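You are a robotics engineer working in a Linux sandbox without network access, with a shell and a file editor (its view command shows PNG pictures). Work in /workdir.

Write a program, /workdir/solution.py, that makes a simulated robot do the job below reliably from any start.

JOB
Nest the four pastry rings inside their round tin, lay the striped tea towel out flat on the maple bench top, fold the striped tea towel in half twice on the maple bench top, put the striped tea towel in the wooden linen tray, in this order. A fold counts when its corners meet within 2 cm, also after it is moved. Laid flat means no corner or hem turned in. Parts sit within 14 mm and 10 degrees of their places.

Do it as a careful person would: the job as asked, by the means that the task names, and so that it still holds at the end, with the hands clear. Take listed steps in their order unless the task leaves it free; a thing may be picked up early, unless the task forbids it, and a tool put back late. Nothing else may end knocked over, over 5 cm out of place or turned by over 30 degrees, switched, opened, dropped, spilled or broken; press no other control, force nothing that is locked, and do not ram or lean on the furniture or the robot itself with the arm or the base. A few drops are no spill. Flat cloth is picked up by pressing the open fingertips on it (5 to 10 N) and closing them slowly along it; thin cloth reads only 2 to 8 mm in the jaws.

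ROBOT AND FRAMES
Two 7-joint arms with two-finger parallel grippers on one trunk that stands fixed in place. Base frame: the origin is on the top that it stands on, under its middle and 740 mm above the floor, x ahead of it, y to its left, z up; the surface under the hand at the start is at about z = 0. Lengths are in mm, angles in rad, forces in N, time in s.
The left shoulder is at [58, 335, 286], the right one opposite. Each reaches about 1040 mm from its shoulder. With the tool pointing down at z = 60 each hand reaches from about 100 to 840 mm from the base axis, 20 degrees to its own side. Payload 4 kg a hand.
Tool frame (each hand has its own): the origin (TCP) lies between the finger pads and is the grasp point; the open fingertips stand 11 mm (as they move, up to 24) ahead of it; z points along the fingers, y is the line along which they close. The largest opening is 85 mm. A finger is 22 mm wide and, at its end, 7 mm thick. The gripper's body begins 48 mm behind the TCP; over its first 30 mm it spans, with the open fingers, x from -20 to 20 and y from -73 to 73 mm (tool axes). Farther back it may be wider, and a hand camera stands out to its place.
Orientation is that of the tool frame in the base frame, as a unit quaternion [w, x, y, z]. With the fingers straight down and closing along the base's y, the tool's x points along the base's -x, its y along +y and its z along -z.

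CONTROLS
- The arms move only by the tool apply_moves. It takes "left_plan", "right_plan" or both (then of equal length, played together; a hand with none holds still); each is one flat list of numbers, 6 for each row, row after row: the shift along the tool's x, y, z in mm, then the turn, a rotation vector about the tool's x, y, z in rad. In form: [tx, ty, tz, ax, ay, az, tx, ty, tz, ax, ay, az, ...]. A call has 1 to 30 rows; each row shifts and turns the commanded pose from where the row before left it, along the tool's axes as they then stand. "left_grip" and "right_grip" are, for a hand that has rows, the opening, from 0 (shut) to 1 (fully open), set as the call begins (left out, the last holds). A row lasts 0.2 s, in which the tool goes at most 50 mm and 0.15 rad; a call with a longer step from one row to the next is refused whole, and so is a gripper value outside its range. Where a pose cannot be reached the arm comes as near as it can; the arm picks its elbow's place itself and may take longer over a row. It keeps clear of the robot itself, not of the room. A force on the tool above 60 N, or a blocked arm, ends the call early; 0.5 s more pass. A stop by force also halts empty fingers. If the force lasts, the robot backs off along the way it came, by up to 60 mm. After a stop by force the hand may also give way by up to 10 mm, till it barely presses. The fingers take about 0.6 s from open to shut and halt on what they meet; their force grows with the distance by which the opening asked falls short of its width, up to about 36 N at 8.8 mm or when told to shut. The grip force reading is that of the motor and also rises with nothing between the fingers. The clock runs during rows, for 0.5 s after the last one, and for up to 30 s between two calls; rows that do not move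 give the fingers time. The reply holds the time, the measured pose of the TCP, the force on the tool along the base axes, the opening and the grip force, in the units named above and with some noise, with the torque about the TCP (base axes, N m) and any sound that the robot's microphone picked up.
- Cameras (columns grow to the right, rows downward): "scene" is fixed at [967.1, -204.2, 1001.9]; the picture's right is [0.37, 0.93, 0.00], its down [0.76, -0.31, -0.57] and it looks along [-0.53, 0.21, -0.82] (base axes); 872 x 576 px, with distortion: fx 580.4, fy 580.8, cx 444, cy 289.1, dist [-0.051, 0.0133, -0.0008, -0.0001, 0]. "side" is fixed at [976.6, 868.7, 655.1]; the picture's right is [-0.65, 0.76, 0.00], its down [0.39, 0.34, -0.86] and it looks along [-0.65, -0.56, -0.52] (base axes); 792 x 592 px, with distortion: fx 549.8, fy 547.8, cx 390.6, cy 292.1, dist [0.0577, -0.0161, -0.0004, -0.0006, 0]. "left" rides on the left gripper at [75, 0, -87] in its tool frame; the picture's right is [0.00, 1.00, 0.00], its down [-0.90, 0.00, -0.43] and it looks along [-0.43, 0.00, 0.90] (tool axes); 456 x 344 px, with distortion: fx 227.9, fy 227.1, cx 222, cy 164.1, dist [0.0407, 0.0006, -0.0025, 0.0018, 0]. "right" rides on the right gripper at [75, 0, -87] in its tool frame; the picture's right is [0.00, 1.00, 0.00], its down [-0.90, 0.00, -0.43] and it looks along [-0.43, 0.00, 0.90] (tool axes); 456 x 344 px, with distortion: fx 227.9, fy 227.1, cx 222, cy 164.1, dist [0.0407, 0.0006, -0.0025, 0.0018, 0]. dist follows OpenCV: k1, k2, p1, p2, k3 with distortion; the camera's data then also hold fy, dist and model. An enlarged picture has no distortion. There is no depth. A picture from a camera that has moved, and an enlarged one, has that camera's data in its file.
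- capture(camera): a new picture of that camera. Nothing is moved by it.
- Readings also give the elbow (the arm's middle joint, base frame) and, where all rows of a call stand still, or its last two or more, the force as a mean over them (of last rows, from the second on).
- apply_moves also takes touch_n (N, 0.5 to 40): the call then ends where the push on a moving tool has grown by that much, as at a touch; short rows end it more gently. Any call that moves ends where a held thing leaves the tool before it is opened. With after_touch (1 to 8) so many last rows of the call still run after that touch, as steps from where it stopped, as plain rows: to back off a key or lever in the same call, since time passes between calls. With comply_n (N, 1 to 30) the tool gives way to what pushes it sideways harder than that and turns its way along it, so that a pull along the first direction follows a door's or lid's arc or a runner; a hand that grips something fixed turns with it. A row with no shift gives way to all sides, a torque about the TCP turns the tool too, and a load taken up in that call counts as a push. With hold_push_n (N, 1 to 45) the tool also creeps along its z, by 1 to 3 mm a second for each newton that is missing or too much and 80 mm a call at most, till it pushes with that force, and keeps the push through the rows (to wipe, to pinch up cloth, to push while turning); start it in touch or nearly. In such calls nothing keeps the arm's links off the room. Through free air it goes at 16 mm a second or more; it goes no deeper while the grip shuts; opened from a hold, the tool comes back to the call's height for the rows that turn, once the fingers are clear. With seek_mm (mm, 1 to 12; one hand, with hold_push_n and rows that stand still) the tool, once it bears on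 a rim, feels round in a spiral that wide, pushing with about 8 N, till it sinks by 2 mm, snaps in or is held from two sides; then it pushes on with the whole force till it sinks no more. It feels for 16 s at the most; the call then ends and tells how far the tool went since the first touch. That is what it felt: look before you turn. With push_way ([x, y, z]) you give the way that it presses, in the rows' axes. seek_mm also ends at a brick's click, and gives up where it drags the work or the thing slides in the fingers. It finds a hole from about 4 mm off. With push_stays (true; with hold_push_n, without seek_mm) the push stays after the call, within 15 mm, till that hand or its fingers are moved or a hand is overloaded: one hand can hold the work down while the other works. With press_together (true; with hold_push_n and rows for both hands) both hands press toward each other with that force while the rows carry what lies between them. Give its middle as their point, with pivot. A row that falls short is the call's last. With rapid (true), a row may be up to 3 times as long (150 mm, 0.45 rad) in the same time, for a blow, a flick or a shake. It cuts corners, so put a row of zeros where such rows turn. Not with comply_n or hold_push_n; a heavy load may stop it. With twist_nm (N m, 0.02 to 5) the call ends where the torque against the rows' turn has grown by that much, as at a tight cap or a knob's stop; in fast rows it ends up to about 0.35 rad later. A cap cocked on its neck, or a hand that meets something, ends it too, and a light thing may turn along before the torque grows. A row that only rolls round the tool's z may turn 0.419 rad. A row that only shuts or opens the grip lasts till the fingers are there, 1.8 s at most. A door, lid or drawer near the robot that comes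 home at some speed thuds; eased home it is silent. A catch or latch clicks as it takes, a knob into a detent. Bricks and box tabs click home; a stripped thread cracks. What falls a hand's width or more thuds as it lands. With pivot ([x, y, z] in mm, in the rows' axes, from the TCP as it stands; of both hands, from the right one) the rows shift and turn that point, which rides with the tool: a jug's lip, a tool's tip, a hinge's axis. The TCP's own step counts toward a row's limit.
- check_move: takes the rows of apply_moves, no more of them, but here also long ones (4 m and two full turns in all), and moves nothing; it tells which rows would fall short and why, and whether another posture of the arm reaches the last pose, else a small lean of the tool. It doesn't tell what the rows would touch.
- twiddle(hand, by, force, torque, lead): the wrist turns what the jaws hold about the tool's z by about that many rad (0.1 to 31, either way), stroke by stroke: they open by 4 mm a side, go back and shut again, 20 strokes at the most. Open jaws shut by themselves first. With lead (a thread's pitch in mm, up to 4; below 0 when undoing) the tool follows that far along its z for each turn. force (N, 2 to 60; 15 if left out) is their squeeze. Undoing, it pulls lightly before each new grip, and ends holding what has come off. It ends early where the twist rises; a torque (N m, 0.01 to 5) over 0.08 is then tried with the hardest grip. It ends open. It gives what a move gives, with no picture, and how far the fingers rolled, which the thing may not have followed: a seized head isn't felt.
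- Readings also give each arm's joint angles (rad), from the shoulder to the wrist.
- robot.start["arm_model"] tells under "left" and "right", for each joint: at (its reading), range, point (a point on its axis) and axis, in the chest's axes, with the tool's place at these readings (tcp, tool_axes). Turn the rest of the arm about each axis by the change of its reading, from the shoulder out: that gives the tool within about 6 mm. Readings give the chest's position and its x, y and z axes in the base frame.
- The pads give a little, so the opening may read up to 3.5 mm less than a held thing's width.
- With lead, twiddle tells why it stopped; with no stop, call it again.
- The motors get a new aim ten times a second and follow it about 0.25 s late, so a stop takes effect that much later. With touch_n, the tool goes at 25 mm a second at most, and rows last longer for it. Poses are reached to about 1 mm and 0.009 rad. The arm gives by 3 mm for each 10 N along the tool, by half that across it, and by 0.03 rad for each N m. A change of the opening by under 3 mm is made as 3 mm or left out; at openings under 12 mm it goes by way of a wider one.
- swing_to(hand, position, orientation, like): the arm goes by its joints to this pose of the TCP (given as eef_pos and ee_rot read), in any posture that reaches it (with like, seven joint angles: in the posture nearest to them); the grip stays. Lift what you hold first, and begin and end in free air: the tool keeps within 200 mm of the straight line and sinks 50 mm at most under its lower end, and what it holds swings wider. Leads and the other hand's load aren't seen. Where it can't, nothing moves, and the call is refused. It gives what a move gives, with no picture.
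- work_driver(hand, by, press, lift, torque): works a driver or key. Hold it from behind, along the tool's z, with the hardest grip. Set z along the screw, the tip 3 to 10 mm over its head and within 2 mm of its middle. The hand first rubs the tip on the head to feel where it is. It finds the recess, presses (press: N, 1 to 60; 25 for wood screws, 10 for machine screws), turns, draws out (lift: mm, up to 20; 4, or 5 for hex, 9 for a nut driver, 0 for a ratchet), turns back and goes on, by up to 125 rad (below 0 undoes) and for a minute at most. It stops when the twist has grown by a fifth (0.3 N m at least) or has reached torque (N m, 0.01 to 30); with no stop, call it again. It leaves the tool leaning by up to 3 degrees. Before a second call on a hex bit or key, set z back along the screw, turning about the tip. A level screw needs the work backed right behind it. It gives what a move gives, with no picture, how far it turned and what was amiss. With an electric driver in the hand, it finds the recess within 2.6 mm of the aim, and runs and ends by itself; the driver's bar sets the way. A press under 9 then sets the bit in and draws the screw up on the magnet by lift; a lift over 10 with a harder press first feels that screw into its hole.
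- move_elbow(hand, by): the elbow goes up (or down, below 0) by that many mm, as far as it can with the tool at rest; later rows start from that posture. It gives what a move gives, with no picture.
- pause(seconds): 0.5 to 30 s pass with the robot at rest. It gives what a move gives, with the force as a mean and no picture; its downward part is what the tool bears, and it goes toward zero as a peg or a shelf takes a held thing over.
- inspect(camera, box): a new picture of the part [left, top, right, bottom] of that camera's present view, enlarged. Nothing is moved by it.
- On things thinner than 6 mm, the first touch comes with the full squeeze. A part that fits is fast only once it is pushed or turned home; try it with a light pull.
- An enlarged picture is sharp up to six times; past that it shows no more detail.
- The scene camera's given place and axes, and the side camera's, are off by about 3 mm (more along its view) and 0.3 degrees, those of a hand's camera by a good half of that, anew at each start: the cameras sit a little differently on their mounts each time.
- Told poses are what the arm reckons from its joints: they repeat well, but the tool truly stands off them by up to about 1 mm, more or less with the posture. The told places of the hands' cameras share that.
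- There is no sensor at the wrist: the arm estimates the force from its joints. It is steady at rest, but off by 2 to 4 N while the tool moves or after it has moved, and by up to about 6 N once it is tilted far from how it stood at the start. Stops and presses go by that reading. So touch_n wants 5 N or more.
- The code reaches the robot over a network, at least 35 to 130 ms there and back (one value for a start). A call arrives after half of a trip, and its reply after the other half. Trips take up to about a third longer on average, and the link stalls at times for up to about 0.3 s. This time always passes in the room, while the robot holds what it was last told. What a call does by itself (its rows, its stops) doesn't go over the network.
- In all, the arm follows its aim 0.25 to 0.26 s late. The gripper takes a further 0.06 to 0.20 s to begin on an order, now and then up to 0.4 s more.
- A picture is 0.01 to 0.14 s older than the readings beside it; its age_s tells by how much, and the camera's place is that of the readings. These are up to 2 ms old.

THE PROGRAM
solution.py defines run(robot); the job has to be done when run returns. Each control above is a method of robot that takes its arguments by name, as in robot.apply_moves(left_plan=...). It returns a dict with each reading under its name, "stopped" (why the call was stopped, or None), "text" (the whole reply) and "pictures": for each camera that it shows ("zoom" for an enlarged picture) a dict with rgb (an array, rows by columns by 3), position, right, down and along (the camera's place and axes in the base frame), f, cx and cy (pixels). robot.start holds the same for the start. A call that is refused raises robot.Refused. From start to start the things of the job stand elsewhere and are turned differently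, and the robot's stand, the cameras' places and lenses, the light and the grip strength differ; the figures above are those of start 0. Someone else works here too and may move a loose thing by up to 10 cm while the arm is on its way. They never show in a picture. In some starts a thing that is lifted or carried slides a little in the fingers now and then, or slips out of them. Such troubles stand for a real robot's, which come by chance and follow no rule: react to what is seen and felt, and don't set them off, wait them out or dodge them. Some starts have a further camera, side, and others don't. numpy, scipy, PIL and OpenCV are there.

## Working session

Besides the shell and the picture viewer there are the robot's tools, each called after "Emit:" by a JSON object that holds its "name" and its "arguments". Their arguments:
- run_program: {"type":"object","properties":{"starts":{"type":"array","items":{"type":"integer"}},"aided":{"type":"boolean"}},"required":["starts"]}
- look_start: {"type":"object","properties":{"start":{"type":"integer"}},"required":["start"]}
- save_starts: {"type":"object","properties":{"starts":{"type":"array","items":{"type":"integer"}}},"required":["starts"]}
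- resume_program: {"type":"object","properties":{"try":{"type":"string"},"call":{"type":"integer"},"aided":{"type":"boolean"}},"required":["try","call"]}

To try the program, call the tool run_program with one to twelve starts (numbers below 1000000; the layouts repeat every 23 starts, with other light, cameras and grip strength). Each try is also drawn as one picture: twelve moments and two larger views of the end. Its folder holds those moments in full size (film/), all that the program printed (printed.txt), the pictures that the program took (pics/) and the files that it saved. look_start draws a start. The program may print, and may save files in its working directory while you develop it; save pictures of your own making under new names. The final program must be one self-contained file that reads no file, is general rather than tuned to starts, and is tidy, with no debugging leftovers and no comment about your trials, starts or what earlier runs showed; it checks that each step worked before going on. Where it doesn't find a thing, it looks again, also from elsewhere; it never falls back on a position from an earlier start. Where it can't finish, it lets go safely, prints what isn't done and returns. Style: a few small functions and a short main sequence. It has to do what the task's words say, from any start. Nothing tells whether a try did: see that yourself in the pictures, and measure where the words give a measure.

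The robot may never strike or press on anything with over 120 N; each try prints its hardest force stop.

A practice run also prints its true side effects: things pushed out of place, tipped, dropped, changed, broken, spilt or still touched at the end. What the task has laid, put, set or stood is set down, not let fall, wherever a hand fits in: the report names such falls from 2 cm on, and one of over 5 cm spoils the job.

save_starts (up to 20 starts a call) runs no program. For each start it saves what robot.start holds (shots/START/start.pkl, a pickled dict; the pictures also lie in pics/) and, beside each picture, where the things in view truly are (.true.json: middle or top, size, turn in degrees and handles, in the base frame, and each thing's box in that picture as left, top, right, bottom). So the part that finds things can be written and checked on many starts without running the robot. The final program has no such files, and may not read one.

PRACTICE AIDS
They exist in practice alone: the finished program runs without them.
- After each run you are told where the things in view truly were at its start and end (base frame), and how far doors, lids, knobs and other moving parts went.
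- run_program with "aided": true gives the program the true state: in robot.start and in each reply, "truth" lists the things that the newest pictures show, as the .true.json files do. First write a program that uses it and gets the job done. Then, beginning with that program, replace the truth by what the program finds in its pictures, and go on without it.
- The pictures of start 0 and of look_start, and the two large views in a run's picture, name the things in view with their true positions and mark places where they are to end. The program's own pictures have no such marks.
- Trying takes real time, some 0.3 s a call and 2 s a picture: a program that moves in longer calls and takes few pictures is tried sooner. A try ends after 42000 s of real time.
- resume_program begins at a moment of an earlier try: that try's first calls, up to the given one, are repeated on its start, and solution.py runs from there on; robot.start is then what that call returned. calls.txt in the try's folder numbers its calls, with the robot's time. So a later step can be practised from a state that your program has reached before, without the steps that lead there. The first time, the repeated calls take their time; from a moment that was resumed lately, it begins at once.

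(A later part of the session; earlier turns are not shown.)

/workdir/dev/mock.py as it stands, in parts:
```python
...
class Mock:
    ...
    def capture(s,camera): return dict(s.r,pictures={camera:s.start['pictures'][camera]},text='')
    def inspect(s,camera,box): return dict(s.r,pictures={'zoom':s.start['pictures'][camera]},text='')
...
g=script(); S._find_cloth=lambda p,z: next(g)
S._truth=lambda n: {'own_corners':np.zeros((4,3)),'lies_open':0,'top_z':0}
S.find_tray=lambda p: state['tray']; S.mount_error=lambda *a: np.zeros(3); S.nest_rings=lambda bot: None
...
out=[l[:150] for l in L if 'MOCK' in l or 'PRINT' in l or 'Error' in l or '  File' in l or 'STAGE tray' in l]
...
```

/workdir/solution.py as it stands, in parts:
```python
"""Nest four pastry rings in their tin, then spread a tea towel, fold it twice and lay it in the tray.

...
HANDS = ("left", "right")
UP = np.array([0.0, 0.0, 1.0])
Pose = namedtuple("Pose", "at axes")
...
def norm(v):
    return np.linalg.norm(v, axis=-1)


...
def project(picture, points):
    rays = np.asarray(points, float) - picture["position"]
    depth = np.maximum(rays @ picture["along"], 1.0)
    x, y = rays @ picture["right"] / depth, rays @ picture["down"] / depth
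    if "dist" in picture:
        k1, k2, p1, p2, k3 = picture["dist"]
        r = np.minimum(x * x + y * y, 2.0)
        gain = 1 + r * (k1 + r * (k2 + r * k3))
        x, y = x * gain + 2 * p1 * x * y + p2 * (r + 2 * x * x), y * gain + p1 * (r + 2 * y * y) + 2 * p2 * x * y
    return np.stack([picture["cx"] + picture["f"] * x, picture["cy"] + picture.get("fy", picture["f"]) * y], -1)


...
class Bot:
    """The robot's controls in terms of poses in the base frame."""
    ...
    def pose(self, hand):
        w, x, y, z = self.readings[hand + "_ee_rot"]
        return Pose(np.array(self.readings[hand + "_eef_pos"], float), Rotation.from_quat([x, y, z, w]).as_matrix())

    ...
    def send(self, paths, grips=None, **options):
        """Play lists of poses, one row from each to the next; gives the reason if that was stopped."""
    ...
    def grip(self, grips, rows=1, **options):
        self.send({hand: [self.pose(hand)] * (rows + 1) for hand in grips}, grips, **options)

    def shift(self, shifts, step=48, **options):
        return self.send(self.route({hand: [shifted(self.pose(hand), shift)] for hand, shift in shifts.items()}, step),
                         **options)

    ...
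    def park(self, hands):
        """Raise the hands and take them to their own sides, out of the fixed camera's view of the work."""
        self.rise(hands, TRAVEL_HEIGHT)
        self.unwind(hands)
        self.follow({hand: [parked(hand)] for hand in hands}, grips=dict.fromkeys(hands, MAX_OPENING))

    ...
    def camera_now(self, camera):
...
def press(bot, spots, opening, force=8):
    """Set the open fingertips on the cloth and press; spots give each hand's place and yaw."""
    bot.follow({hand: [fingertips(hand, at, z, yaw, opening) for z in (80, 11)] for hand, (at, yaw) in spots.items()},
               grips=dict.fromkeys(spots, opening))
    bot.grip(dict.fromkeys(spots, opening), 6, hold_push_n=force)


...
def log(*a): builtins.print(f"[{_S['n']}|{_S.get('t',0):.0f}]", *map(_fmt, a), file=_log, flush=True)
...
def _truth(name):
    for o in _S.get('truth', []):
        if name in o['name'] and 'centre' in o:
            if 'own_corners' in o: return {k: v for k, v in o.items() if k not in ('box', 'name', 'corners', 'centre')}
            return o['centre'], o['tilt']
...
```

```bash
cd /workdir; cat src/90_debug.py; cat src/27_cloth.py src/45_tray.py; ls runs/020_start21 | head -30; ls runs/018_start5 | head; nproc; free -g
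```

```text
# ================= development only
import builtins, functools, pickle, time, traceback
_log = open('log.txt', 'w'); _S = {'n': 0, 'pics': []}
def _fmt(v):
    if isinstance(v, Round): return f"R({np.round(v.at,1).tolist()} t{np.degrees(tilt(v.axis)):.0f})"
    if isinstance(v, Pose): return f"P({np.round(v.at).tolist()})"
    if isinstance(v, Rect): return f"Rect({np.round(v.at).tolist()} {np.degrees(v.angle):.1f} {np.round(v.size).tolist()})"
    if isinstance(v, np.ndarray): return str(np.round(v, 1).tolist()) if v.size < 17 else f'arr{v.shape}'
    if isinstance(v, dict): return 'pic' if 'rgb' in v else '{' + ','.join(f'{k}:{_fmt(x)}' for k, x in v.items()) + '}'
    if isinstance(v, (list, tuple)): return '[' + ','.join(map(_fmt, v[:8])) + ']'
    if isinstance(v, (float, np.floating)): return f'{v:.2f}'
    if isinstance(v, (Bot, Plan)): return ''
    return str(v)
def log(*a): builtins.print(f"[{_S['n']}|{_S.get('t',0):.0f}]", *map(_fmt, a), file=_log, flush=True)
def print(*a): log("PRINT", *a)
def _truth(name):
    for o in _S.get('truth', []):
        if name in o['name'] and 'centre' in o:
            if 'own_corners' in o: return {k: v for k, v in o.items() if k not in ('box', 'name', 'corners', 'centre')}
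            return o['centre'], o['tilt']
class _Spy:
    def __init__(s, r):
        s.r = r; s.start = r.start; s.Refused = r.Refused
        if len(s.start.get('pictures') or {}) < 3:
            reps = {c: r.capture(camera=c) for c in ('left', 'right', 'scene')}
            s.start = dict(r.start if 'left_eef_pos' in r.start else r.pause(seconds=0.5), pictures={c: p['pictures'][c] for c, p in reps.items()}, truth=reps['scene'].get('truth'))
    def __getattr__(s, name):
        def call(**kw):
            rep = getattr(s.r, name)(**kw); _S['n'] += 1
            if 't' in rep: _S['t'] = rep['t']
            if rep.get('truth'): _S['truth'] = rep['truth']
            extra = [l for l in rep['text'].split('\n') if not l.startswith(('left_', 'right_', 'chest', 't:', 'stops so far', 'left joints', 'right joints'))]
            if name == 'apply_moves':
                log('   mv', *[f"{h[0]}{np.round(rep[h+'_eef_pos']).astype(int).tolist()} F{np.round(rep[h+'_ft_force']).astype(int).tolist()} w{rep[h+'_grip_width']}/{rep[h+'_grasp_force']} j{np.round(rep[h+'_joint angles'][:3],1).tolist()}".replace(', ', ',') for h in HANDS if h + '_plan' in kw], len(kw.get('left_plan', kw.get('right_plan'))) // 6, *extra)
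            elif name not in ('capture', 'inspect'): log('   ', name, *extra)
            return rep
        return call
def _trace(name, truth=None):
    f = globals().get(name)
    if f is None: return
    @functools.wraps(f)
    def g(*a, **k):
        if truth is None: log('>', name, *a)
        try: r = f(*a, **k)
        except Trouble as e: log('! ', name, str(e)); raise
        if truth is not None or r is not None: log('<', name, r, *([] if not truth else ['TRUE', _truth(truth(a))]))
        return r
    globals()[name] = g
_look = Bot.look
def _look2(s, camera, around=None):
    p = _look(s, camera, around)
    pickle.dump(dict(p, clear=p['clear'].astype(np.uint8), camera=camera, truth=_S.get('truth')), open(f"p{_S['n']:03d}.pkl", 'wb')); return p
Bot.look = _look2
for _n in ('survey_rings', 'level_tin', 'stand_up', 'nest_ring', 'let_go', 'set_down'): _trace(_n)
_trace('fit_tin', lambda a: 'round tin'); _trace('fit_ring', lambda a: a[1] + ' pastry'); _trace('ring_in_tin', lambda a: a[2] + ' pastry'); _trace('mount_error', 0); _trace('slid_down', 0); _trace('fit_level_tin', lambda a: 'round tin'); _trace('lower_into_tin')
_run = run
def run(robot):
    t0 = time.time()
    try: _run(_Spy(robot))
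    except Exception: log(traceback.format_exc()); builtins.print(traceback.format_exc().strip().split('\n')[-1][:120])
    log('real', time.time() - t0)


Cloth = namedtuple("Cloth", "plan mask outline")
Sheet = namedtuple("Sheet", "corners hems missing")  # from the far left corner and the left hem on, anticlockwise


def find_cloth(picture, z):
    plan = Plan([picture], (110, -620), (BENCH_FRONT, 560), z, 1.5)
    mask = towel_mask(plan)
    if mask.sum() * plan.step ** 2 < 4000:
        return None
    contour = max(cv2.findContours(mask.astype(np.uint8), cv2.RETR_EXTERNAL, cv2.CHAIN_APPROX_NONE)[0], key=len)[:, 0]
    return Cloth(plan, mask, plan.points[contour[:, 1], contour[:, 0]])


def cloth_area(cloth):
    return cloth.mask.sum() * cloth.plan.step ** 2


def cloth_near(cloth, at, radius):
    points = cloth.plan.points[cloth.mask]
    return points[norm(points - at) < radius]


def cloth_tip(cloth, score):
    """The outline's point with the highest score, and the direction from it into the cloth."""
    tip = cloth.outline[np.argmax(score)]
    return tip, unit(cloth_near(cloth, tip, 60).mean(0) - tip)


def free_corner(cloth):
    """The point of a heap, in easy reach of the left hand, that sticks out farthest and is most like a square corner."""
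    filled = cv2.filter2D(cloth.mask.astype(np.float32), -1, disc(30 / cloth.plan.step).astype(np.float32))
    share = cloth.plan.read(filled, cloth.outline) / disc(30 / cloth.plan.step).sum()
    awkward = (np.abs(norm(cloth.outline - SHOULDERS["left"][:2]) - 480) > 240) | (cloth.outline[:, 0] > BENCH_FRONT - 4)
    out = norm(cloth.outline - cloth.plan.points[cloth.mask].mean(0))
    return cloth_tip(cloth, out - 300 * np.abs(share - 0.25) - 200 * awkward)


def hem_line(outline, a, b, first, last):
    """A point on, and the direction of, the outline along the given stretch of the way from a to b."""
    along, aside = ((outline - a) @ np.array([unit(b - a), across(unit(b - a))]).T).T
    points = outline[(along > first) & (along < last) & (np.abs(aside) < 50)]
    if len(points) < 8:
        return a, unit(b - a)
    line = cv2.fitLine(points.astype(np.float32), cv2.DIST_L1, 0, 0.01, 0.01).ravel().astype(float)
    return line[2:], line[:2]


def crossing(one, other):
    return one[0] + one[1] * ((other[0] - one[0]) @ across(other[1])) / (one[1] @ across(other[1]) + 1e-9)


def fit_sheet(cloth):
    """Cloth as a four-sided sheet: where its hems would meet, their middles, and how much of each corner is missing."""
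    outline = cloth.outline
    angle = (np.radians(cv2.minAreaRect(outline.astype(np.float32))[2]) + np.pi / 4) % (np.pi / 2) - np.pi / 4
    corners = [outline[np.argmax(outline @ heading(angle + np.pi / 4 + k * np.pi / 2))] for k in range(4)]
    for _ in range(2):
        corners = [crossing(*(hem_line(outline, a, b, 25, 0.45 * norm(b - a)) for b in (corners[k - 1], corners[k - 3])))
                   for k, a in enumerate(corners)]
    hems = [crossing(hem_line(outline, a, b, 0.35 * norm(b - a), 0.65 * norm(b - a)), ((a + b) / 2, across(unit(b - a))))
            for a, b in zip(corners, corners[1:] + corners)]
    return Sheet(np.array(corners), np.array(hems), np.array([norm(outline - corner).min() for corner in corners]))


def side_lengths(sheet):
    return norm(sheet.corners - sheet.hems) + norm(np.roll(sheet.corners, -1, 0) - sheet.hems)


def stripe_direction(cloth, at, radius):
    """The way the stripes run around a place."""
    blue = cv2.GaussianBlur(cloth.plan.masks["blue"].astype(np.float32), (0, 0), 2)
    slopes = np.stack(np.gradient(blue), -1)[norm(cloth.plan.points - at) < radius]
    return np.linalg.eigh(slopes.T @ slopes)[1][:, 0]


# ---------------------------------------------------------------- the tray

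TRAY_WALL = 8
ROOM = (TOWEL_LONG / 2 + 38, TOWEL_LONG / 2 + 22)  # wanted from the flat towel's middle to the tray and to the board


def look_down(bot, hand, at, distance, size, others=()):
    """A picture of a stretch of the bench from above, with the other hands named taken out of the way."""
    tips = tips_of(view_pose(at_height(at, 0), distance, -np.pi))
    bot.rise([hand, *others], TRAVEL_HEIGHT)
    bot.unwind([hand, *others])
    ways = {other: [parked(other)] for other in others}
    bot.follow({**ways, hand: [fingertips(hand, tips, tips[2], -np.pi)]}, grips={hand: MAX_OPENING}, rest=1)
    return bot.look(hand, at_height(rect_outline(Rect(np.asarray(at, float)[:2], 0, size)), 10))


def measure_wooden(bot, hand, finder, places):
    """The tray or the board, by a hand's camera."""
    for place in places:
        found = finder([look_down(bot, hand, place, 520, (460, 560))])
        if found:
            return found
    raise Trouble("the tray or the board is nowhere to be seen")


def measure_tray(bot):
    tray = measure_wooden(bot, "right", find_tray, [(380, -290), (380, -150), (420, -420)])
    return tray._replace(angle=(tray.angle + np.pi / 2) % np.pi - np.pi / 2)


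def slide_tray(bot, tray, shift):
    """Take the tray by the middle of its left wall and slide it over the bench."""
    wall = tray.at + rect_axes(tray)[1] * (TRAY_SIZE[1] - TRAY_WALL) / 2
    yaw = tray.angle - np.pi
    bot.move("right", *(fingertips("right", wall, z, yaw, 30) for z in (90, TRAY_HEIGHT + 6)), grip=30)
    if bot.feel("right", -20 * UP, 5):
        raise Trouble("the fingers met the tray's rim")
    bot.grip({"right": 0})
    held = TRAY_WALL - 4 < bot.opening("right") < TRAY_WALL + 3
    if held:
        bot.shift({"right": at_height(shift, 0)}, 12)
    bot.grip({"right": 24})
    bot.rise(["right"], TRAVEL_HEIGHT)
    if not held:
        raise Trouble("the fingers did not get hold of the tray")


def side_toward_towel(rect, sign):
    outline = rect_outline(rect)
    return sign * np.max(sign * outline[outline[:, 0] > BENCH_FRONT - TOWEL_SHORT - 30, 1])


class Bench:
    """The free stretch of the bench between the tray and the board, and how far the tray was slid to widen it."""

    def __init__(self, bot):
        self.bot, self.slid, self.middle = bot, np.zeros(2), 0.0

    def move_tray(self, tray, shift):
        slide_tray(self.bot, tray, shift)
        moved = measure_tray(self.bot)
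        self.slid = self.slid + (shift if norm(moved.at - tray.at - shift) > 25 else moved.at - tray.at)
        return moved

    def make_room(self):
        board = measure_wooden(self.bot, "left", find_board, [(420, 440), (420, 300), (420, 560)])
        tray, high = measure_tray(self.bot), side_toward_towel(board, -1) - ROOM[1]
        lack = side_toward_towel(tray, 1) + ROOM[0] - high
        if lack > 8:
            tray = self.move_tray(tray, np.array([max(135 - rect_corners(tray)[:, 0].min(), 0), -lack]))
        self.middle = (side_toward_towel(tray, 1) + ROOM[0] + high) / 2

    def restore(self):
        for _ in range(3):
            if norm(self.slid) < 10:
                return
            with suppress(Trouble):
                self.move_tray(measure_tray(self.bot), -self.slid)
        raise Trouble("the tray is not back in its place")
calls.txt
film
film.png
log.txt
p003.pkl
p005.pkl
p009.pkl
p011.pkl
p013.pkl
p015.pkl
p017.pkl
p023.pkl
p024.pkl
p035.pkl
p037.pkl
p039.pkl
p041.pkl
p043.pkl
p049.pkl
p050.pkl
p061.pkl
p063.pkl
p065.pkl
p067.pkl
p069.pkl
p075.pkl
p076.pkl
p087.pkl
p089.pkl
p091.pkl
calls.txt
film
film.png
log.txt
p002.pkl
p010.pkl
p023.pkl
p028.pkl
p031.pkl
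p041.pkl
2
               total        used        free      shared  buff/cache   available
Mem:               3           0           3           0           0           3
Swap:              0           0           0
```

```bash
cd /workdir; grep -n "force\|STEP\|STAGE" runs/020_start4/log.txt | tail -20 | cut -c1-250; grep -n "^28[5-9]\|^29[0-3]" runs/020_start4/log.txt | cut -c1-400; head -c 1500 runs/020_start21/calls.txt; cat dev/sum2.py
```

```text
243:[193|243] STEP lay_inward
244:[193|243] STEP stretch
246:[195|248]    mv l[419,329,352] F[0,-3,0] w2.5/36.5 j[0.1,0.1,0.2] r[418,-41,353] F[0,3,-2] w1.5/39.8 j[1.3,0.5,1.0] 12 stopped in row 6 (left hand): the force on the tool changed by as much as was asked; the commanded pose now lies on the row's l
277:[222|286] STEP lay_outward
278:[222|286] STEP stretch
280:[224|291]    mv l[421,343,355] F[0,-2,0] w2.5/43.6 j[-0.2,0.1,-0.1] r[421,-52,354] F[2,2,-1] w2.5/30.0 j[1.1,0.4,0.7] 12 stopped in row 9 (right hand): the force on the tool changed by as much as was asked; the commanded pose now lies on the row'
289:[231|306] STEP draw_into_place
296:[237|318] STEP draw_into_place
325:[263|364] STEP lay_outward
326:[263|364] STEP stretch
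329:[264|367] STEP set_cloth_down
338:[272|383] STEP take_diagonal
356:[289|413]    mv r[381,339,276] F[-2,-4,-3] w56.5/0.1 j[1.1,0.7,0.2] 30 stopped in row 17 (right hand): the force on the tool passed its limit at 94 N (the readings are from after the stop) (hand on the other arm); the commanded pose is now the me
357:[289|413] PRINT stopped in row 17 (right hand): the force on the tool passed its limit at 94 N (the readings are from after the stop) (hand on the other arm); the commanded pose is now the measured one
358:[289|413] STEP set_cloth_down
368:    log('STEP', name); r = f(*a, **k)
375:                        for hand, (tip, inward) in corners.items()}, PINCH_OPENING + deeper / 2, force)
377:    press(bot, spots, opening, force)
386:<run_path>.Trouble: stopped in row 17 (right hand): the force on the tool passed its limit at 94 N (the readings are from after the stop) (hand on the other arm); the commanded pose is now the measured one
398:    log('STEP', name); r = f(*a, **k)
1 5.4 s apply_moves
2 5.5 s capture
3 5.5 s inspect
4 5.6 s capture
5 5.7 s inspect
6 8.8 s apply_moves
7 10.3 s apply_moves
8 10.4 s capture
9 10.5 s inspect
10 13.1 s apply_moves
11 13.2 s inspect
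12 14.4 s apply_moves
13 14.5 s inspect
14 16.0 s apply_moves
15 16.1 s inspect
16 17.3 s apply_moves
17 17.4 s inspect
18 19.1 s apply_moves
19 20.6 s apply_moves
20 21.6 s apply_moves
21 22.6 s apply_moves
22 23.5 s apply_moves
23 23.6 s inspect
24 23.7 s inspect
25 25.5 s apply_moves
26 26.3 s apply_moves
27 28.1 s apply_moves
28 28.8 s apply_moves
29 30.2 s apply_moves
30 31.7 s apply_moves
31 32.7 s apply_moves
32 33.9 s apply_moves
33 34.6 s apply_moves
34 37.4 s apply_moves
35 37.4 s inspect
36 40.7 s apply_moves
37 40.8 s inspect
38 42.0 s apply_moves
39 42.0 s inspect
40 44.6 s apply_moves
41 44.7 s inspect
42 45.9 s apply_moves
43 46.0 s inspect
44 47.8 s apply_moves
45 49.4 s apply_moves
46 50.9 s apply_moves
47 52.0 s apply_moves
48 54.1 s apply_moves
49 54.2 s inspect
50 54.4 s inspect
51 56.0 s apply_moves
52 56.8 s apply_moves
53 58.5 s apply_moves
54 59.3 s apply_moves
55 60.7 s apply_moves
56 62.5 s apply_moves
57 63.5 s apply_moves
58 64.6 s apply_moves
59 65.4 s apply_moves
60 67.5 s apply_moves
61 67.6 s inspect
62 70.9 s apply_moves
63 71.0 s inspect
64 73.0 s apply_moves
65 73.0 s inspect
66 75.1 s apply_moves
67 75.2 s inspect
68 76.4 s apply_moves
69 76.5 s inspect
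70 78.3 s apply_moves
71 79.8 s apply_moves
72 81.5 s apply_moves
73 82.6 s apply_moves
74 84import sys,re,glob
run=sys.argv[1]; frm=sys.argv[2] if len(sys.argv)>2 else 'STAGE room'; to=sys.argv[3] if len(sys.argv)>3 else 'zzz'; only=sys.argv[4].split(',') if len(sys.argv)>4 else None
for f in sorted(glob.glob(f'/workdir/runs/{run}_start*/log.txt'),key=lambda f:int(re.findall(r'start(\d+)',f)[0])):
    s=re.findall(r'start(\d+)',f)[0]
    if only and s not in only: continue
    on=False; out=[]
    for l in open(f):
        l=l.strip(); m=re.match(r'\[(\d+)\|(\d+)\] (.*)',l)
        if not m: continue
        n,t,b=m.groups()
        if b.startswith('gap'): out.append(b[4:])
        if frm in b: on=True
        if to in b: out.append(f'@{t}'); break
        if not on: continue
        if b.startswith('STEP') and 'stretch' not in b: out.append('|'+b[5:].replace('take_','').replace('lay_','').replace('_into_place',''))
        elif b.startswith('span'): out.append(b.split('.')[0])
        elif b.startswith('PINCH'): out.append(re.sub(r'/\d+','',b[6:]).strip())
        elif b.startswith('SEEN'):
            g=re.match(r'SEEN open (\S+) top (\S+) area (\S+) miss (\S+) len (\S+) pairs (\S+) all (\S+) T (\S+) S (\S+)',b)
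            if not g: continue
            if frm=='STAGE room': out.append(f'#{n} o{g[1]}'+(f' m{g[4]} l{g[5]}' if float(g[3])>0.9 else ''))
            else: out.append(f'\n   #{n} o{g[1]} top{g[2]} l{g[5]} p{g[6]} a{g[7]} {g[8]}')
        elif b.startswith('HANG'): out.append('hang z'+str([c[2] for c in eval(b[5:])]).replace(' ',''))
        elif b.startswith(('PRINT','CHECK')): out.append('!'+b[6:90])
        elif b.startswith('STAGE crease'): out.append(b[12:])
        elif 'out of reach' in b: out.append('REACH:'+re.findall(r'\(row \d+: ([^;(]*)',b)[0])
        elif 'swing_to' in b: out.append('SWING')
        elif b.startswith('real'): out.append(b)
    print(s+':',' '.join(out))
```

```bash
cd /workdir; sed -n 338,364p runs/020_start4/log.txt | cut -c1-330; echo; python3 dev/sum2.py 020 "STAGE flat" "STAGE folded" 21,2,11,20 | cut -c1-300
```

```text
[272|383] STEP take_diagonal
[273|385]    mv l[438,111,31] F[0,0,6] w56.5/0.3 j[0.3,0.7,-0.3] 8
[274|387]    mv l[438,111,29] F[3,2,6] w56.5/0.4 j[0.3,0.7,-0.3] 6
[275|388]    mv l[438,110,29] F[1,0,6] w46.8/1.1 j[0.3,0.7,-0.3] 1
[276|389]    mv l[438,109,29] F[0,0,8] w36.0/1.6 j[0.3,0.7,-0.3] 1
[277|391]    mv l[438,109,30] F[-2,-3,9] w26.5/1.9 j[0.3,0.7,-0.3] 1
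[278|392]    mv l[438,109,31] F[0,-2,6] w16.8/1.8 j[0.3,0.7,-0.3] 1
[279|393]    mv l[438,109,31] F[0,-2,9] w7.5/6.5 j[0.3,0.7,-0.3] 1
[280|394]    mv l[437,111,33] F[2,0,0] w6.8/2.0 j[0.3,0.7,-0.3] 1
[281|395]    mv l[437,111,33] F[2,0,0] w3.2/43.2 j[0.3,0.7,-0.3] 1
[282|396]    mv l[438,111,52] F[0,1,-2] w3.2/43.7 j[0.3,0.7,-0.3] 1
[282|396] PINCH l8>3.2/44 
[283|400]    mv l[414,-34,578] F[0,0,0] w3.2/43.3 j[0.7,0.4,-0.3] 17
[284|403]    mv l[400,360,313] F[0,-1,2] w3.2/43.6 j[-0.1,0.1,-0.0] 13
[285|406]    mv r[391,34,209] F[0,1,-1] w85.2/0.0 j[1.3,0.6,0.8] 12
[286|406] SEEN ? AttributeError("'NoneType' object has no attribute 'outline'")
[287|409]    mv r[428,180,423] F[-1,3,-2] w85.2/0.0 j[1.2,0.7,0.7] 7
[288|409] SEEN open 0.11 top 329 area 0.15 miss [423,3,1,18] len [428,119,50,557] pairs 210,112 all 257 T [[369,398,70],[439,319,252],[341,334,45],[436,375,1]] S [[204,975],[289,555],[385,485],[381,446]]
[289|413]    mv r[381,339,276] F[-2,-4,-3] w56.5/0.1 j[1.1,0.7,0.2] 30 stopped in row 17 (right hand): the force on the tool passed its limit at 94 N (the readings are from after the stop) (hand on the other arm); the commanded pose is now the measured one
[289|413] PRINT stopped in row 17 (right hand): the force on the tool passed its limit at 94 N (the readings are from after the stop) (hand on the other arm); the commanded pose is now the measured one
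[289|413] STEP set_cloth_down
[290|418]    mv r[394,-435,358] F[2,0,-1] w85.2/0.0 j[0.6,0.1,1.0] 19
[290|418] Traceback (most recent call last):
  File "solution.py", line 1509, in _run
    try: sheet = spread_towel(bot, y); break
                 ~~~~~~~~~~~~^^^^^^^^
  File "solution.py", line 1310, in spread_towel

2: {3:[48,8],0:[60,12],hem:16,one:0} |fold l6>2.4 r8>2.4 hang z[34,35,35,34] 
   #248 o0.5 top14 l[336,236,333,238] p7,8 a334 [[564,-27,1],[567,-33,4],[233,-38,5],[233,-31,1]] |fold l8>3.5 r8>4.3 jam hang z[34,51,39,34] 
   #270 o0.27 top20 l[164,237,180,231] p22,17 a29 [[480,-16,2],[466,-32,7],[458,-35,1],[474,-28,2]] @386
11: {3:[56,8],0:[70,12],hem:16,one:1} |fold l6>3.2 r8>2.9 hang z[46,49,48,52] 
   #253 o0.48 top24 l[337,222,334,221] p2,20 a333 [[566,-14,1],[567,-16,2],[234,-18,1],[234,2,1]] |fold l13>4.9 r9>4.1 hang z[56,56,55,52] 
   #273 o0.24 top34 l[174,219,167,234] p3,14 a16 [[460,-26,1],[463,-25,2],[447,-25,2],[458,-17,1]] @395
20: {3:[66,8],0:[56,8],hem:16,one:0} |fold l10>3.5 r10>2.9 hang z[46,50,47,49] 
   #222 o0.5 top22 l[335,236,333,223] p6,5 a339 [[571,-12,1],[567,-17,1],[232,-21,2],[237,-19,1]] |fold l12>4.0 r10>4.8 jam hang z[32,55,35,35] 
   #244 o0.26 top26 l[171,237,176,230] p21,12 a21 [[479,-35,4],[460,-44,4],[465,-37,1],[475,-31,3]] @345
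21: {3:[48,8],0:[70,12],hem:16,one:1} |fold l8>2.4 r9>2.4 hang z[32,34,33,35] 
   #232 o0.51 top13 l[331,239,333,239] p9,9 a337 [[565,-28,1],[560,-32,7],[228,-33,7],[230,-27,1]] |fold l12>3.6 r13>12.1 jamjam hang z[1,53,36,1] 
   #256 o0.31 top35 l[146,234,149,282] p144,90 a144 [[542,94,1],[465,-27,6],[472,-22,1],[462,67,1]] @362
```

```bash
cd /workdir; cat > dev/xlib.py <<'EOF'

# ---- experiment helpers
_T = []
def tt():
    t = _truth('tea towel') or {'own_corners': np.zeros((4, 3)), 'lies_open': 0, 'top_z': 0}; return np.array(t['own_corners']), t
def _c(a): return str(np.round(a).astype(int).tolist()).replace(' ', '')
def state(bot, tag=''):
    bot.robot.capture(camera='scene'); c, t = tt()
    log('STATE', tag, f"open {t['lies_open']} top {t['top_z']:.0f} pairs {norm(c[0] - c[1]):.0f},{norm(c[2] - c[3]):.0f} all {max(norm(a - b) for a in c for b in c):.0f}", _c(c)); return c
def snap(bot, cam, centre, w, h, label='', px=300):
    now = bot.camera_now(cam); d = (np.array(centre) - now['position']) @ now['along']
    p = project(now, np.array([centre], float))[0]; size = np.array(bot.robot.start['pictures'][cam]['rgb'].shape[1::-1]); half = np.array([w, h]) / 2 * now['f'] / d
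    p = np.clip(p, half, size - half); box = [int(v) for v in (*np.maximum(p - half, 0), *np.minimum(p + half, size))]
    pic = bot.robot.inspect(camera=cam, box=box)['pictures']['zoom']; im = np.ascontiguousarray(pic['rgb'][..., ::-1])
    if pic['down'][2] > 0.3: im = np.ascontiguousarray(im[::-1, ::-1])
    im = cv2.resize(im, (px, int(px * h / w)), interpolation=cv2.INTER_AREA)
    cv2.putText(im, label, (3, 14), 0, 0.45, (0, 0, 255), 1); _T.append(im)
def sheet_out(name, cols):
    if not _T: return
    H = max(i.shape[0] for i in _T); W = max(i.shape[1] for i in _T); rows = -(-len(_T) // cols); out = np.zeros((rows * H, cols * W, 3), np.uint8)
    for k, i in enumerate(_T): out[k // cols * H:k // cols * H + i.shape[0], k % cols * W:k % cols * W + i.shape[1]] = i
    cv2.imwrite(name + '.png', out); _T.clear()
def swing(bot, hand, pose):
    x, y, z, w = Rotation.from_matrix(pose.axes).as_quat().tolist()
    bot.readings = bot.robot.swing_to(hand=hand, position=pose.at.tolist(), orientation=[w, x, y, z])
def side_view(bot, x, y, z=75):
    s = 0.7071
    for ax in (np.array([[0, -s, -s], [-1, 0, 0], [0, s, -s]]).T, np.array([[0, -s, -s], [1, 0, 0], [0, s, -s]]).T):
        if np.linalg.det(ax) > 0: break
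    bot.grip({'right': 85})
    swing(bot, 'right', Pose(np.array([x, y, 220.]), ax))
    p = bot.pose('right'); bot.send({'right': [Pose(p.at + (np.array([x, y, z]) - p.at) * t, p.axes) for t in np.linspace(0, 1, 6)]})
EOF
cat > dev/f1.py <<'EOF'
def trial(bot, at, opening, force, steps, hem):
    h = 'left'; view = [at[0], hem, 18]
    press(bot, {h: (np.array(at), np.pi / 2)}, opening, force)
    seq = np.linspace(opening, 9, steps + 1)[1:]; shots = set(np.round(np.linspace(0, steps - 1, 4)).astype(int)[1:])
    for i, step in enumerate(seq):
        bot.grip({h: step}, hold_push_n=force)
        if i in shots: snap(bot, 'right', view, 100, 70, f"{opening}/{force} w{bot.opening(h)} f{bot.readings[h + '_grasp_force']}")
    bot.shift({h: 5 * UP}); bot.grip({h: 0}); w = bot.opening(h)
    bot.shift({h: 30 * UP}, rest=0) if 0 else bot.shift({h: 30 * UP})
    snap(bot, 'right', np.add(view, [0, 0, 15]), 100, 70, f"up w{w}>{bot.opening(h)}")
    log('PINCH', at, opening, force, w, bot.opening(h)); state(bot, 'up')
    bot.shift({h: -30 * UP}); bot.grip({h: 14}); bot.grip({h: 14}, 3, hold_push_n=6)
    for step in np.linspace(14, 85, 4)[1:]: bot.grip({h: step}, hold_push_n=6)
    bot.shift({h: 60 * UP}); snap(bot, 'right', view, 100, 70, 'after'); return state(bot, 'after')
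def _run(robot):
    bot = Bot(robot); c = state(bot, 'start'); four = norm(c[0] - c[3]) < 100
    bot.park(HANDS); hem = c[:, 1].max()
    x = (c[:, 0].mean() - 82) if four else c[:, 0].mean()
    side_view(bot, x, hem - 125)
    try:
        for k, (dx, opening, force, steps) in enumerate([(0, 42, 8, 5), (0, 68, 8, 7), (7, 56, 8, 6), (0, 56, 15, 6)] if not four else [(0, 68, 8, 7), (0, 68, 15, 7), (0, 42, 12, 5), (-35, 56, 12, 6)]):
            x = (c[:, 0].mean() - 82) if four else c[:, 0].mean()
            c = trial(bot, [x + dx, hem + 24], opening, force, steps, hem)
    finally: sheet_out('exp', 5)
EOF
cat > mk.sh <<'EOF'
#!/bin/bash
cd /workdir; if [ "$1" = final ]; then cat src/[1-8]*.py > solution.py; else cat src/[1-9]*.py "$@" > solution.py; fi; python3 -m py_compile solution.py; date
EOF
./mk.sh dev/xlib.py dev/f1.py; cat dev/mock.py | head -80
```

```text
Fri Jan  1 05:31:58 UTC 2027
"""kinematic dry run of solution.py: mock.py layout"""
import sys,os,pickle,json,numpy as np; sys.path.insert(0,'/workdir/dev'); sys.path.insert(0,'/workdir')
os.makedirs('/tmp/mock',exist_ok=True); os.chdir('/tmp/mock')
import solution as S, lay
from scipy.spatial.transform import Rotation as R
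lo=int(sys.argv[1]); O=lay.things(lo)
class Refused(Exception): pass
class Mock:
    Refused=Refused
    def __init__(s):
        s.start=pickle.load(open(f'/workdir/shots/{lo}/start.pkl','rb')); s.r={k:v for k,v in s.start.items() if k!='pictures'}; s.t=0; s.worst={}
    def apply_moves(s,**kw):
        P={h:S.Bot.pose(type('B',(),{'readings':s.r}),h) for h in S.HANDS}; n=0; st=None
        rows={h:np.reshape(kw[h+'_plan'],(-1,6)) for h in S.HANDS if h+'_plan' in kw}
        assert len({len(r) for r in rows.values()})==1
        for i in range(len(next(iter(rows.values())))):
            for h,r in rows.items():
                assert np.linalg.norm(r[i,:3])<=50 and np.linalg.norm(r[i,3:])<=0.15,(h,r[i])
                p=P[h]; P[h]=p=S.Pose(p.at+p.axes@r[i,:3],p.axes@R.from_rotvec(r[i,3:]).as_matrix())
                w=p.at-312*p.axes[:,2]; d=np.linalg.norm(w-S.SHOULDERS[h]); yaw=S.lean_and_yaw(h,p)[1]-S.easy_yaw(h,p.at)
                if not 228<d<722 or abs(yaw)>2.95: S.log('MOCK reach',h,p,d,yaw)
            seg={h:np.linspace(P[h].at-60*P[h].axes[:,2],P[h].at-312*P[h].axes[:,2],8) for h in P}
            d=np.linalg.norm(seg['left'][:,None]-seg['right'],axis=-1).min()
            if d<150: S.log('MOCK close',d,P['left'],P['right'])
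            s.t+=0.2
        s.t+=0.6
        for h in rows:
            q=R.from_matrix(P[h].axes).as_quat(); s.r[h+'_eef_pos']=P[h].at; s.r[h+'_ee_rot']=q[[3,0,1,2]]
            if h+'_grip' in kw:
                g=kw[h+'_grip']; assert 0<=g<=1; hold=6.0 if s.r[h+'_grip_width']==30 and P[h].at[2]>33 and not kw.get('hold_push_n') else 3.0
                s.r[h+'_grip_width']=round(max(g*85,hold),1); s.r[h+'_grasp_force']=30 if g==0 else 0
        return dict(s.r,t=s.t,stopped=st,text='')
    def capture(s,camera): return dict(s.r,pictures={camera:s.start['pictures'][camera]},text='')
    def inspect(s,camera,box): return dict(s.r,pictures={'zoom':s.start['pictures'][camera]},text='')
m=Mock()
def rect_of(k,size):
    c,_,y=O[k]; return S.Rect(np.array(c,float),np.radians(y-90),size)
state={'tray':rect_of('tray',S.TRAY_SIZE)}
S.find_tray=lambda p: state['tray']; S.find_board=lambda p: rect_of('board',S.BOARD_SIZE)
_st=S.slide_tray
def st(bot,tray,shift): _st(bot,tray,shift); state['tray']=tray._replace(at=tray.at+shift)
S.slide_tray=st
def cloth(poly,stripe):
    pl=S.Plan([],(110,-620),(S.BENCH_FRONT,560),2,1.5); mask=np.zeros(pl.seen.shape,np.uint8)
    S.cv2.fillPoly(mask,[np.round((np.array(poly,float)-pl.low)/pl.step)[:,::-1].astype(np.int32)],1); mask=mask>0
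    pl.masks['blue']=mask&((pl.points@S.across(S.heading(stripe)))%58<20)
    con=max(S.cv2.findContours(mask.astype(np.uint8),S.cv2.RETR_EXTERNAL,S.cv2.CHAIN_APPROX_NONE)[0],key=len)[:,0]
    return S.Cloth(pl,mask,pl.points[con[:,1],con[:,0]])
def box(x0,x1,y,w): return [(x0,y-w/2),(x1,y-w/2),(x1,y+w/2),(x0,y+w/2)]
F=int(os.environ.get('F',1))
def script():
    y=state['y']; t=np.array(O['towel'])
    yield cloth(t+np.array([[130,120],[40,110],[-100,0],[-100,-80],[60,-60],[110,40]]),0)
    yield cloth([(410,y-100),(450,y-60),(450,y+150),(340,y+150),(370,y-50)],0)
    for _ in range(2): yield cloth([(282,y-117*F),(540,y-280*F),(540,y+220*F)],0.92*F)
    yield cloth(box(260,548,y,440),1.57)
    yield cloth(box(300,630,y,470),1.57)
    yield cloth(box(236,566,y,470),1.57)
    m_=np.clip(80,y-100,y+100)
    yield cloth(box(240,568,m_,232),1.57)
    for _ in range(int(os.environ.get('N',2))): yield cloth(box(325,487,m_,232),1.57)
    while True: yield cloth(S.rect_corners(state['tray']._replace(size=(232,162))),0)
_mr=S.Bench.make_room
def mr(s): _mr(s); state['y']=s.middle
S.Bench.make_room=mr
g=script(); S._find_cloth=lambda p,z: next(g)
S._truth=lambda n: {'own_corners':np.zeros((4,3)),'lies_open':0,'top_z':0}
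S.find_tray=lambda p: state['tray']; S.mount_error=lambda *a: np.zeros(3); S.nest_rings=lambda bot: None
S.Bot.look=lambda s,c,a=None: None
S.V['force']=eval(os.environ.get('V','{}')) if hasattr(S,'V') else None
S.run(m)
L=open('log.txt').read().split('\n')
import itertools
out=[l[:150] for l in L if 'MOCK' in l or 'PRINT' in l or 'Error' in l or '  File' in l or 'STAGE tray' in l]
for k,grp in itertools.groupby(out,key=lambda l:l[l.find('MOCK'):][:12] if 'MOCK' in l else l): grp=list(grp); print(grp[len(grp)//2], f'x{len(grp)}' if len(grp)>1 else '')
```

Emit:
{"name": "resume_program", "arguments": {"try": "020_start21", "call": 232, "aided": true}}

```text
start 21: the program ran to its end; ended at 414 s after 108 calls; force stops 0; side effects: none; picture: runs/021_start21/film.png
truly, at the start (base frame, mm): shallow round tin middle [458.0, 466.0, 17.0], turned -95.0 degrees; red pastry ring middle [383.0, 442.0, 24.0], turned -87.0 degrees; yellow pastry ring middle [346.0, 192.0, 14.0], turned -30.0 degrees; green pastry ring middle [298.0, 436.0, 24.0], turned -87.0 degrees; blue pastry ring middle [436.0, 282.0, 20.0], turned 126.0 degrees; striped tea towel middle [361.0, 32.0, 25.0], its own corners [[361.0, 60.0, 3.0], [263.0, -42.0, 1.0], [363.0, -25.0, 42.0], [490.0, 148.0, 2.0]], 20% lying open; maple bench top top [182.0, 30.0, 0.0], turned 90.0 degrees; wooden linen tray top [333.0, -361.0, 6.0], turned 78.0 degrees; long drying board middle [390.0, 392.0, 5.0], turned 93.0 degrees
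truly, at the end (base frame, mm): shallow round tin middle [458.0, 466.0, 17.0], turned -95.0 degrees; red pastry ring middle [456.0, 466.0, 27.0], turned -87.0 degrees; yellow pastry ring middle [458.0, 467.0, 27.0], turned 14.0 degrees; green pastry ring middle [458.0, 466.0, 27.0], turned -93.0 degrees; blue pastry ring middle [457.0, 466.0, 27.0], turned 62.0 degrees; striped tea towel middle [406.0, 53.0, 4.0], its own corners [[555.0, -58.0, 1.0], [531.0, -62.0, 7.0], [291.0, -83.0, 5.0], [267.0, -69.0, 1.0]], 47% lying open; maple bench top top [182.0, 30.0, 0.0], turned 90.0 degrees; wooden linen tray top [333.0, -396.0, 6.0], turned 78.0 degrees; wooden linen tray middle [333.0, -396.0, 15.0], turned 78.0 degrees; cream bakery box right front ear middle [315.0, -132.0, -308.0], turned to -0.0 degrees (shut 90.0, open 0.0); cream bakery box right side middle [315.0, -32.0, -308.0], turned to 0.0 degrees (shut 90.0, open 0.0); long drying board middle [390.0, 392.0, 5.0], turned 93.0 degrees; cream bakery box right back ear middle [315.0, 66.0, -308.0], turned to 0.0 degrees (shut 90.0, open 0.0); cream bakery box wall top middle [212.0, -155.0, -308.0], turned to -0.0 degrees (shut 90.0, open 0.0); cream bakery box front wall middle [212.0, -130.0, -308.0], turned to -0.0 degrees (shut 90.0, open 0.0); cream bakery box inner wall middle [212.0, -179.0, -308.0], turned to 0.0 degrees (shut 90.0, open 0.0)
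truly, parts that move: small pan clasp turns from 0 (shut) to 90 (open) degrees: 90 at the start, 90 to 90 on the way, 90 at the end; cream bakery box lid flap turns from 90 (shut) to 0 (open) degrees: 0 at the start, 0 to 0 on the way, 0 at the end; cream bakery box right lid wing turns from 90 (shut) to 0 (open) degrees: 0 at the start, 0 to 0 on the way, 0 at the end; cream bakery box right back ear turns from 90 (shut) to 0 (open) degrees: 0 at the start, 0 to 0 on the way, 0 at the end; cream bakery box lid turns from 90 (shut) to 0 (open) degrees: 0 at the start, 0 to 0 on the way, 0 at the end; cream bakery box back wall turns from 90 (shut) to 0 (open) degrees: -0 at the start, -0 to -0 on the way, -0 at the end; cream bakery box right side turns from 90 (shut) to 0 (open) degrees: 0 at the start, 0 to 0 on the way, 0 at the end; cream bakery box right front ear turns from 90 (shut) to 0 (open) degrees: -0 at the start, -0 to -0 on the way, -0 at the end
```

Emit:
{"name": "resume_program", "arguments": {"try": "020_start11", "call": 273, "aided": true}}

```text
start 11: the program ran to its end; ended at 505 s after 109 calls; force stops 0; side effects: none; picture: runs/022_start11/film.png
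truly, at the start (base frame, mm): shallow round tin middle [510.0, 376.0, 17.0], turned -44.0 degrees; red pastry ring middle [448.0, 524.0, 15.0], turned 176.0 degrees; yellow pastry ring middle [351.0, 255.0, 14.0], turned -152.0 degrees; green pastry ring middle [312.0, 448.0, 24.0], turned -90.0 degrees; blue pastry ring middle [451.0, 211.0, 14.0], turned -89.0 degrees; striped tea towel middle [380.0, -18.0, 21.0], its own corners [[374.0, 23.0, 5.0], [291.0, -113.0, 1.0], [405.0, -75.0, 18.0], [507.0, 107.0, 2.0]], 19% lying open; maple bench top top [182.0, 30.0, 0.0], turned 90.0 degrees; wooden linen tray top [331.0, -372.0, 6.0], turned 79.0 degrees; long drying board middle [402.0, 400.0, 5.0], turned 90.0 degrees
truly, at the end (base frame, mm): shallow round tin middle [510.0, 376.0, 17.0], turned -44.0 degrees; red pastry ring middle [510.0, 375.0, 27.0], turned 57.0 degrees; yellow pastry ring middle [509.0, 376.0, 27.0], turned -132.0 degrees; green pastry ring middle [512.0, 376.0, 27.0], turned -109.0 degrees; blue pastry ring middle [510.0, 376.0, 27.0], turned -71.0 degrees; striped tea towel middle [380.0, 66.0, 7.0], its own corners [[459.0, -36.0, 1.0], [459.0, -39.0, 1.0], [468.0, -32.0, 1.0], [454.0, -25.0, 3.0]], 23% lying open; maple bench top top [182.0, 30.0, 0.0], turned 90.0 degrees; wooden linen tray top [330.0, -380.0, 6.0], turned 78.0 degrees; wooden linen tray middle [330.0, -380.0, 15.0], turned 78.0 degrees; long drying board middle [402.0, 400.0, 5.0], turned 90.0 degrees
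```

```bash
cd /workdir; for d in runs/021* runs/022*; do echo $d; ls -l --time-style=full-iso $d | head -8; grep -v "   mv" $d/log.txt | cut -c1-200; done
```

```text
runs/021_start21
total 2828
-rw-r--r-- 1 agent agent    7636 1970-01-01 00:00:00.000000000 +0000 calls.txt
-rw-r--r-- 1 agent agent 1538813 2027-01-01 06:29:18.244442338 +0000 exp.png
drwxr-xr-x 2 agent agent    4096 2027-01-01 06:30:45.232445517 +0000 film
-rw-r--r-- 1 agent agent 1252823 1970-01-01 00:00:00.000000000 +0000 film.png
-rw-r--r-- 1 agent agent    6151 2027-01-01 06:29:18.244442338 +0000 log.txt
drwxr-xr-x 2 agent agent    4096 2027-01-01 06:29:18.173794588 +0000 pics
-rw-r--r-- 1 agent agent       0 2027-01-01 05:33:21.105310425 +0000 printed.txt
[1|0] STATE start open 0.51 top 13 pairs 9,9 all 337 [[565,-28,1],[560,-32,7],[228,-33,7],[230,-27,1]]
[4|326]     swing_to
[19|343] PINCH [395.75,-3.00] 42 8 3.60 3.60
[20|343] STATE up open 0.47 top 57 pairs 11,9 all 282 [[538,-53,1],[529,-55,7],[258,-56,7],[256,-50,1]]
[29|351] STATE after open 0.5 top 18 pairs 11,13 all 323 [[558,-43,1],[549,-46,7],[242,-49,7],[235,-40,1]]
[45|365] PINCH [396.00,-3.00] 68 8 10.00 9.50
[46|365] STATE up open 0.46 top 55 pairs 9,21 all 276 [[537,-54,1],[530,-56,7],[278,-67,6],[261,-55,1]]
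[55|372] STATE after open 0.49 top 20 pairs 9,21 all 317 [[557,-46,1],[550,-48,7],[255,-59,6],[240,-45,1]]
[70|384] PINCH [407.50,-3.00] 56 8 3.20 3.20
[71|384] STATE up open 0.45 top 66 pairs 16,30 all 263 [[539,-56,1],[524,-58,6],[302,-78,5],[276,-64,1]]
[80|392] STATE after open 0.48 top 30 pairs 15,30 all 311 [[563,-46,1],[549,-50,6],[276,-71,5],[252,-54,1]]
[95|405] PINCH [410.00,-3.00] 56 15 3.60 3.60
[96|405] STATE up open 0.43 top 70 pairs 26,29 all 236 [[526,-68,1],[501,-68,7],[316,-88,5],[290,-76,1]]
[105|414] STATE after open 0.47 top 37 pairs 25,28 all 288 [[555,-58,1],[531,-62,7],[291,-83,5],[267,-69,1]]
[105|414] real 906.64
runs/022_start11
total 3232
-rw-r--r-- 1 agent agent    8620 1970-01-01 00:00:00.000000000 +0000 calls.txt
-rw-r--r-- 1 agent agent 1804303 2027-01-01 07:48:39.040616341 +0000 exp.png
drwxr-xr-x 2 agent agent    4096 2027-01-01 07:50:29.380620374 +0000 film
-rw-r--r-- 1 agent agent 1396044 1970-01-01 00:00:00.000000000 +0000 film.png
-rw-r--r-- 1 agent agent    6193 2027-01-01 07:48:39.040616341 +0000 log.txt
drwxr-xr-x 2 agent agent    4096 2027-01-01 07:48:38.973647822 +0000 pics
-rw-r--r-- 1 agent agent       0 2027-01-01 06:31:44.752447692 +0000 printed.txt
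[1|0] STATE start open 0.24 top 34 pairs 3,14 all 16 [[460,-26,1],[463,-25,2],[447,-25,2],[458,-17,1]]
[4|404]     swing_to
[21|423] PINCH [375.00,7.00] 68 8 5.20 5.20
[22|423] STATE up open 0.21 top 59 pairs 14,11 all 15 [[414,-40,1],[424,-30,3],[429,-37,1],[421,-30,3]]
[31|431] STATE after open 0.23 top 34 pairs 5,6 all 15 [[451,-37,1],[456,-35,1],[442,-36,1],[442,-30,3]]
[47|447] PINCH [365.75,7.00] 68 15 6.10 6.10
[48|447] STATE up open 0.19 top 66 pairs 7,13 all 16 [[414,-40,1],[420,-36,1],[408,-46,2],[410,-33,3]]
[57|455] STATE after open 0.23 top 32 pairs 4,12 all 13 [[457,-34,1],[461,-34,1],[453,-38,1],[451,-26,3]]
[71|469] PINCH [373.50,7.00] 42 12 13.60 13.30
[72|469] STATE up open 0.22 top 52 pairs 4,20 all 20 [[431,-40,3],[434,-38,3],[446,-40,1],[428,-31,3]]
[81|478] STATE after open 0.23 top 32 pairs 9,16 all 16 [[445,-41,2],[454,-40,1],[456,-39,1],[442,-31,3]]
[96|496] PINCH [332.25,7.00] 56 12 8.40 8.40
[97|496] STATE up open 0.21 top 53 pairs 4,15 all 15 [[430,-49,1],[432,-52,1],[440,-45,1],[427,-38,3]]
[106|505] STATE after open 0.23 top 37 pairs 3,16 all 16 [[459,-36,1],[459,-39,1],[468,-32,1],[454,-25,3]]
[106|505] real 1932.63
```

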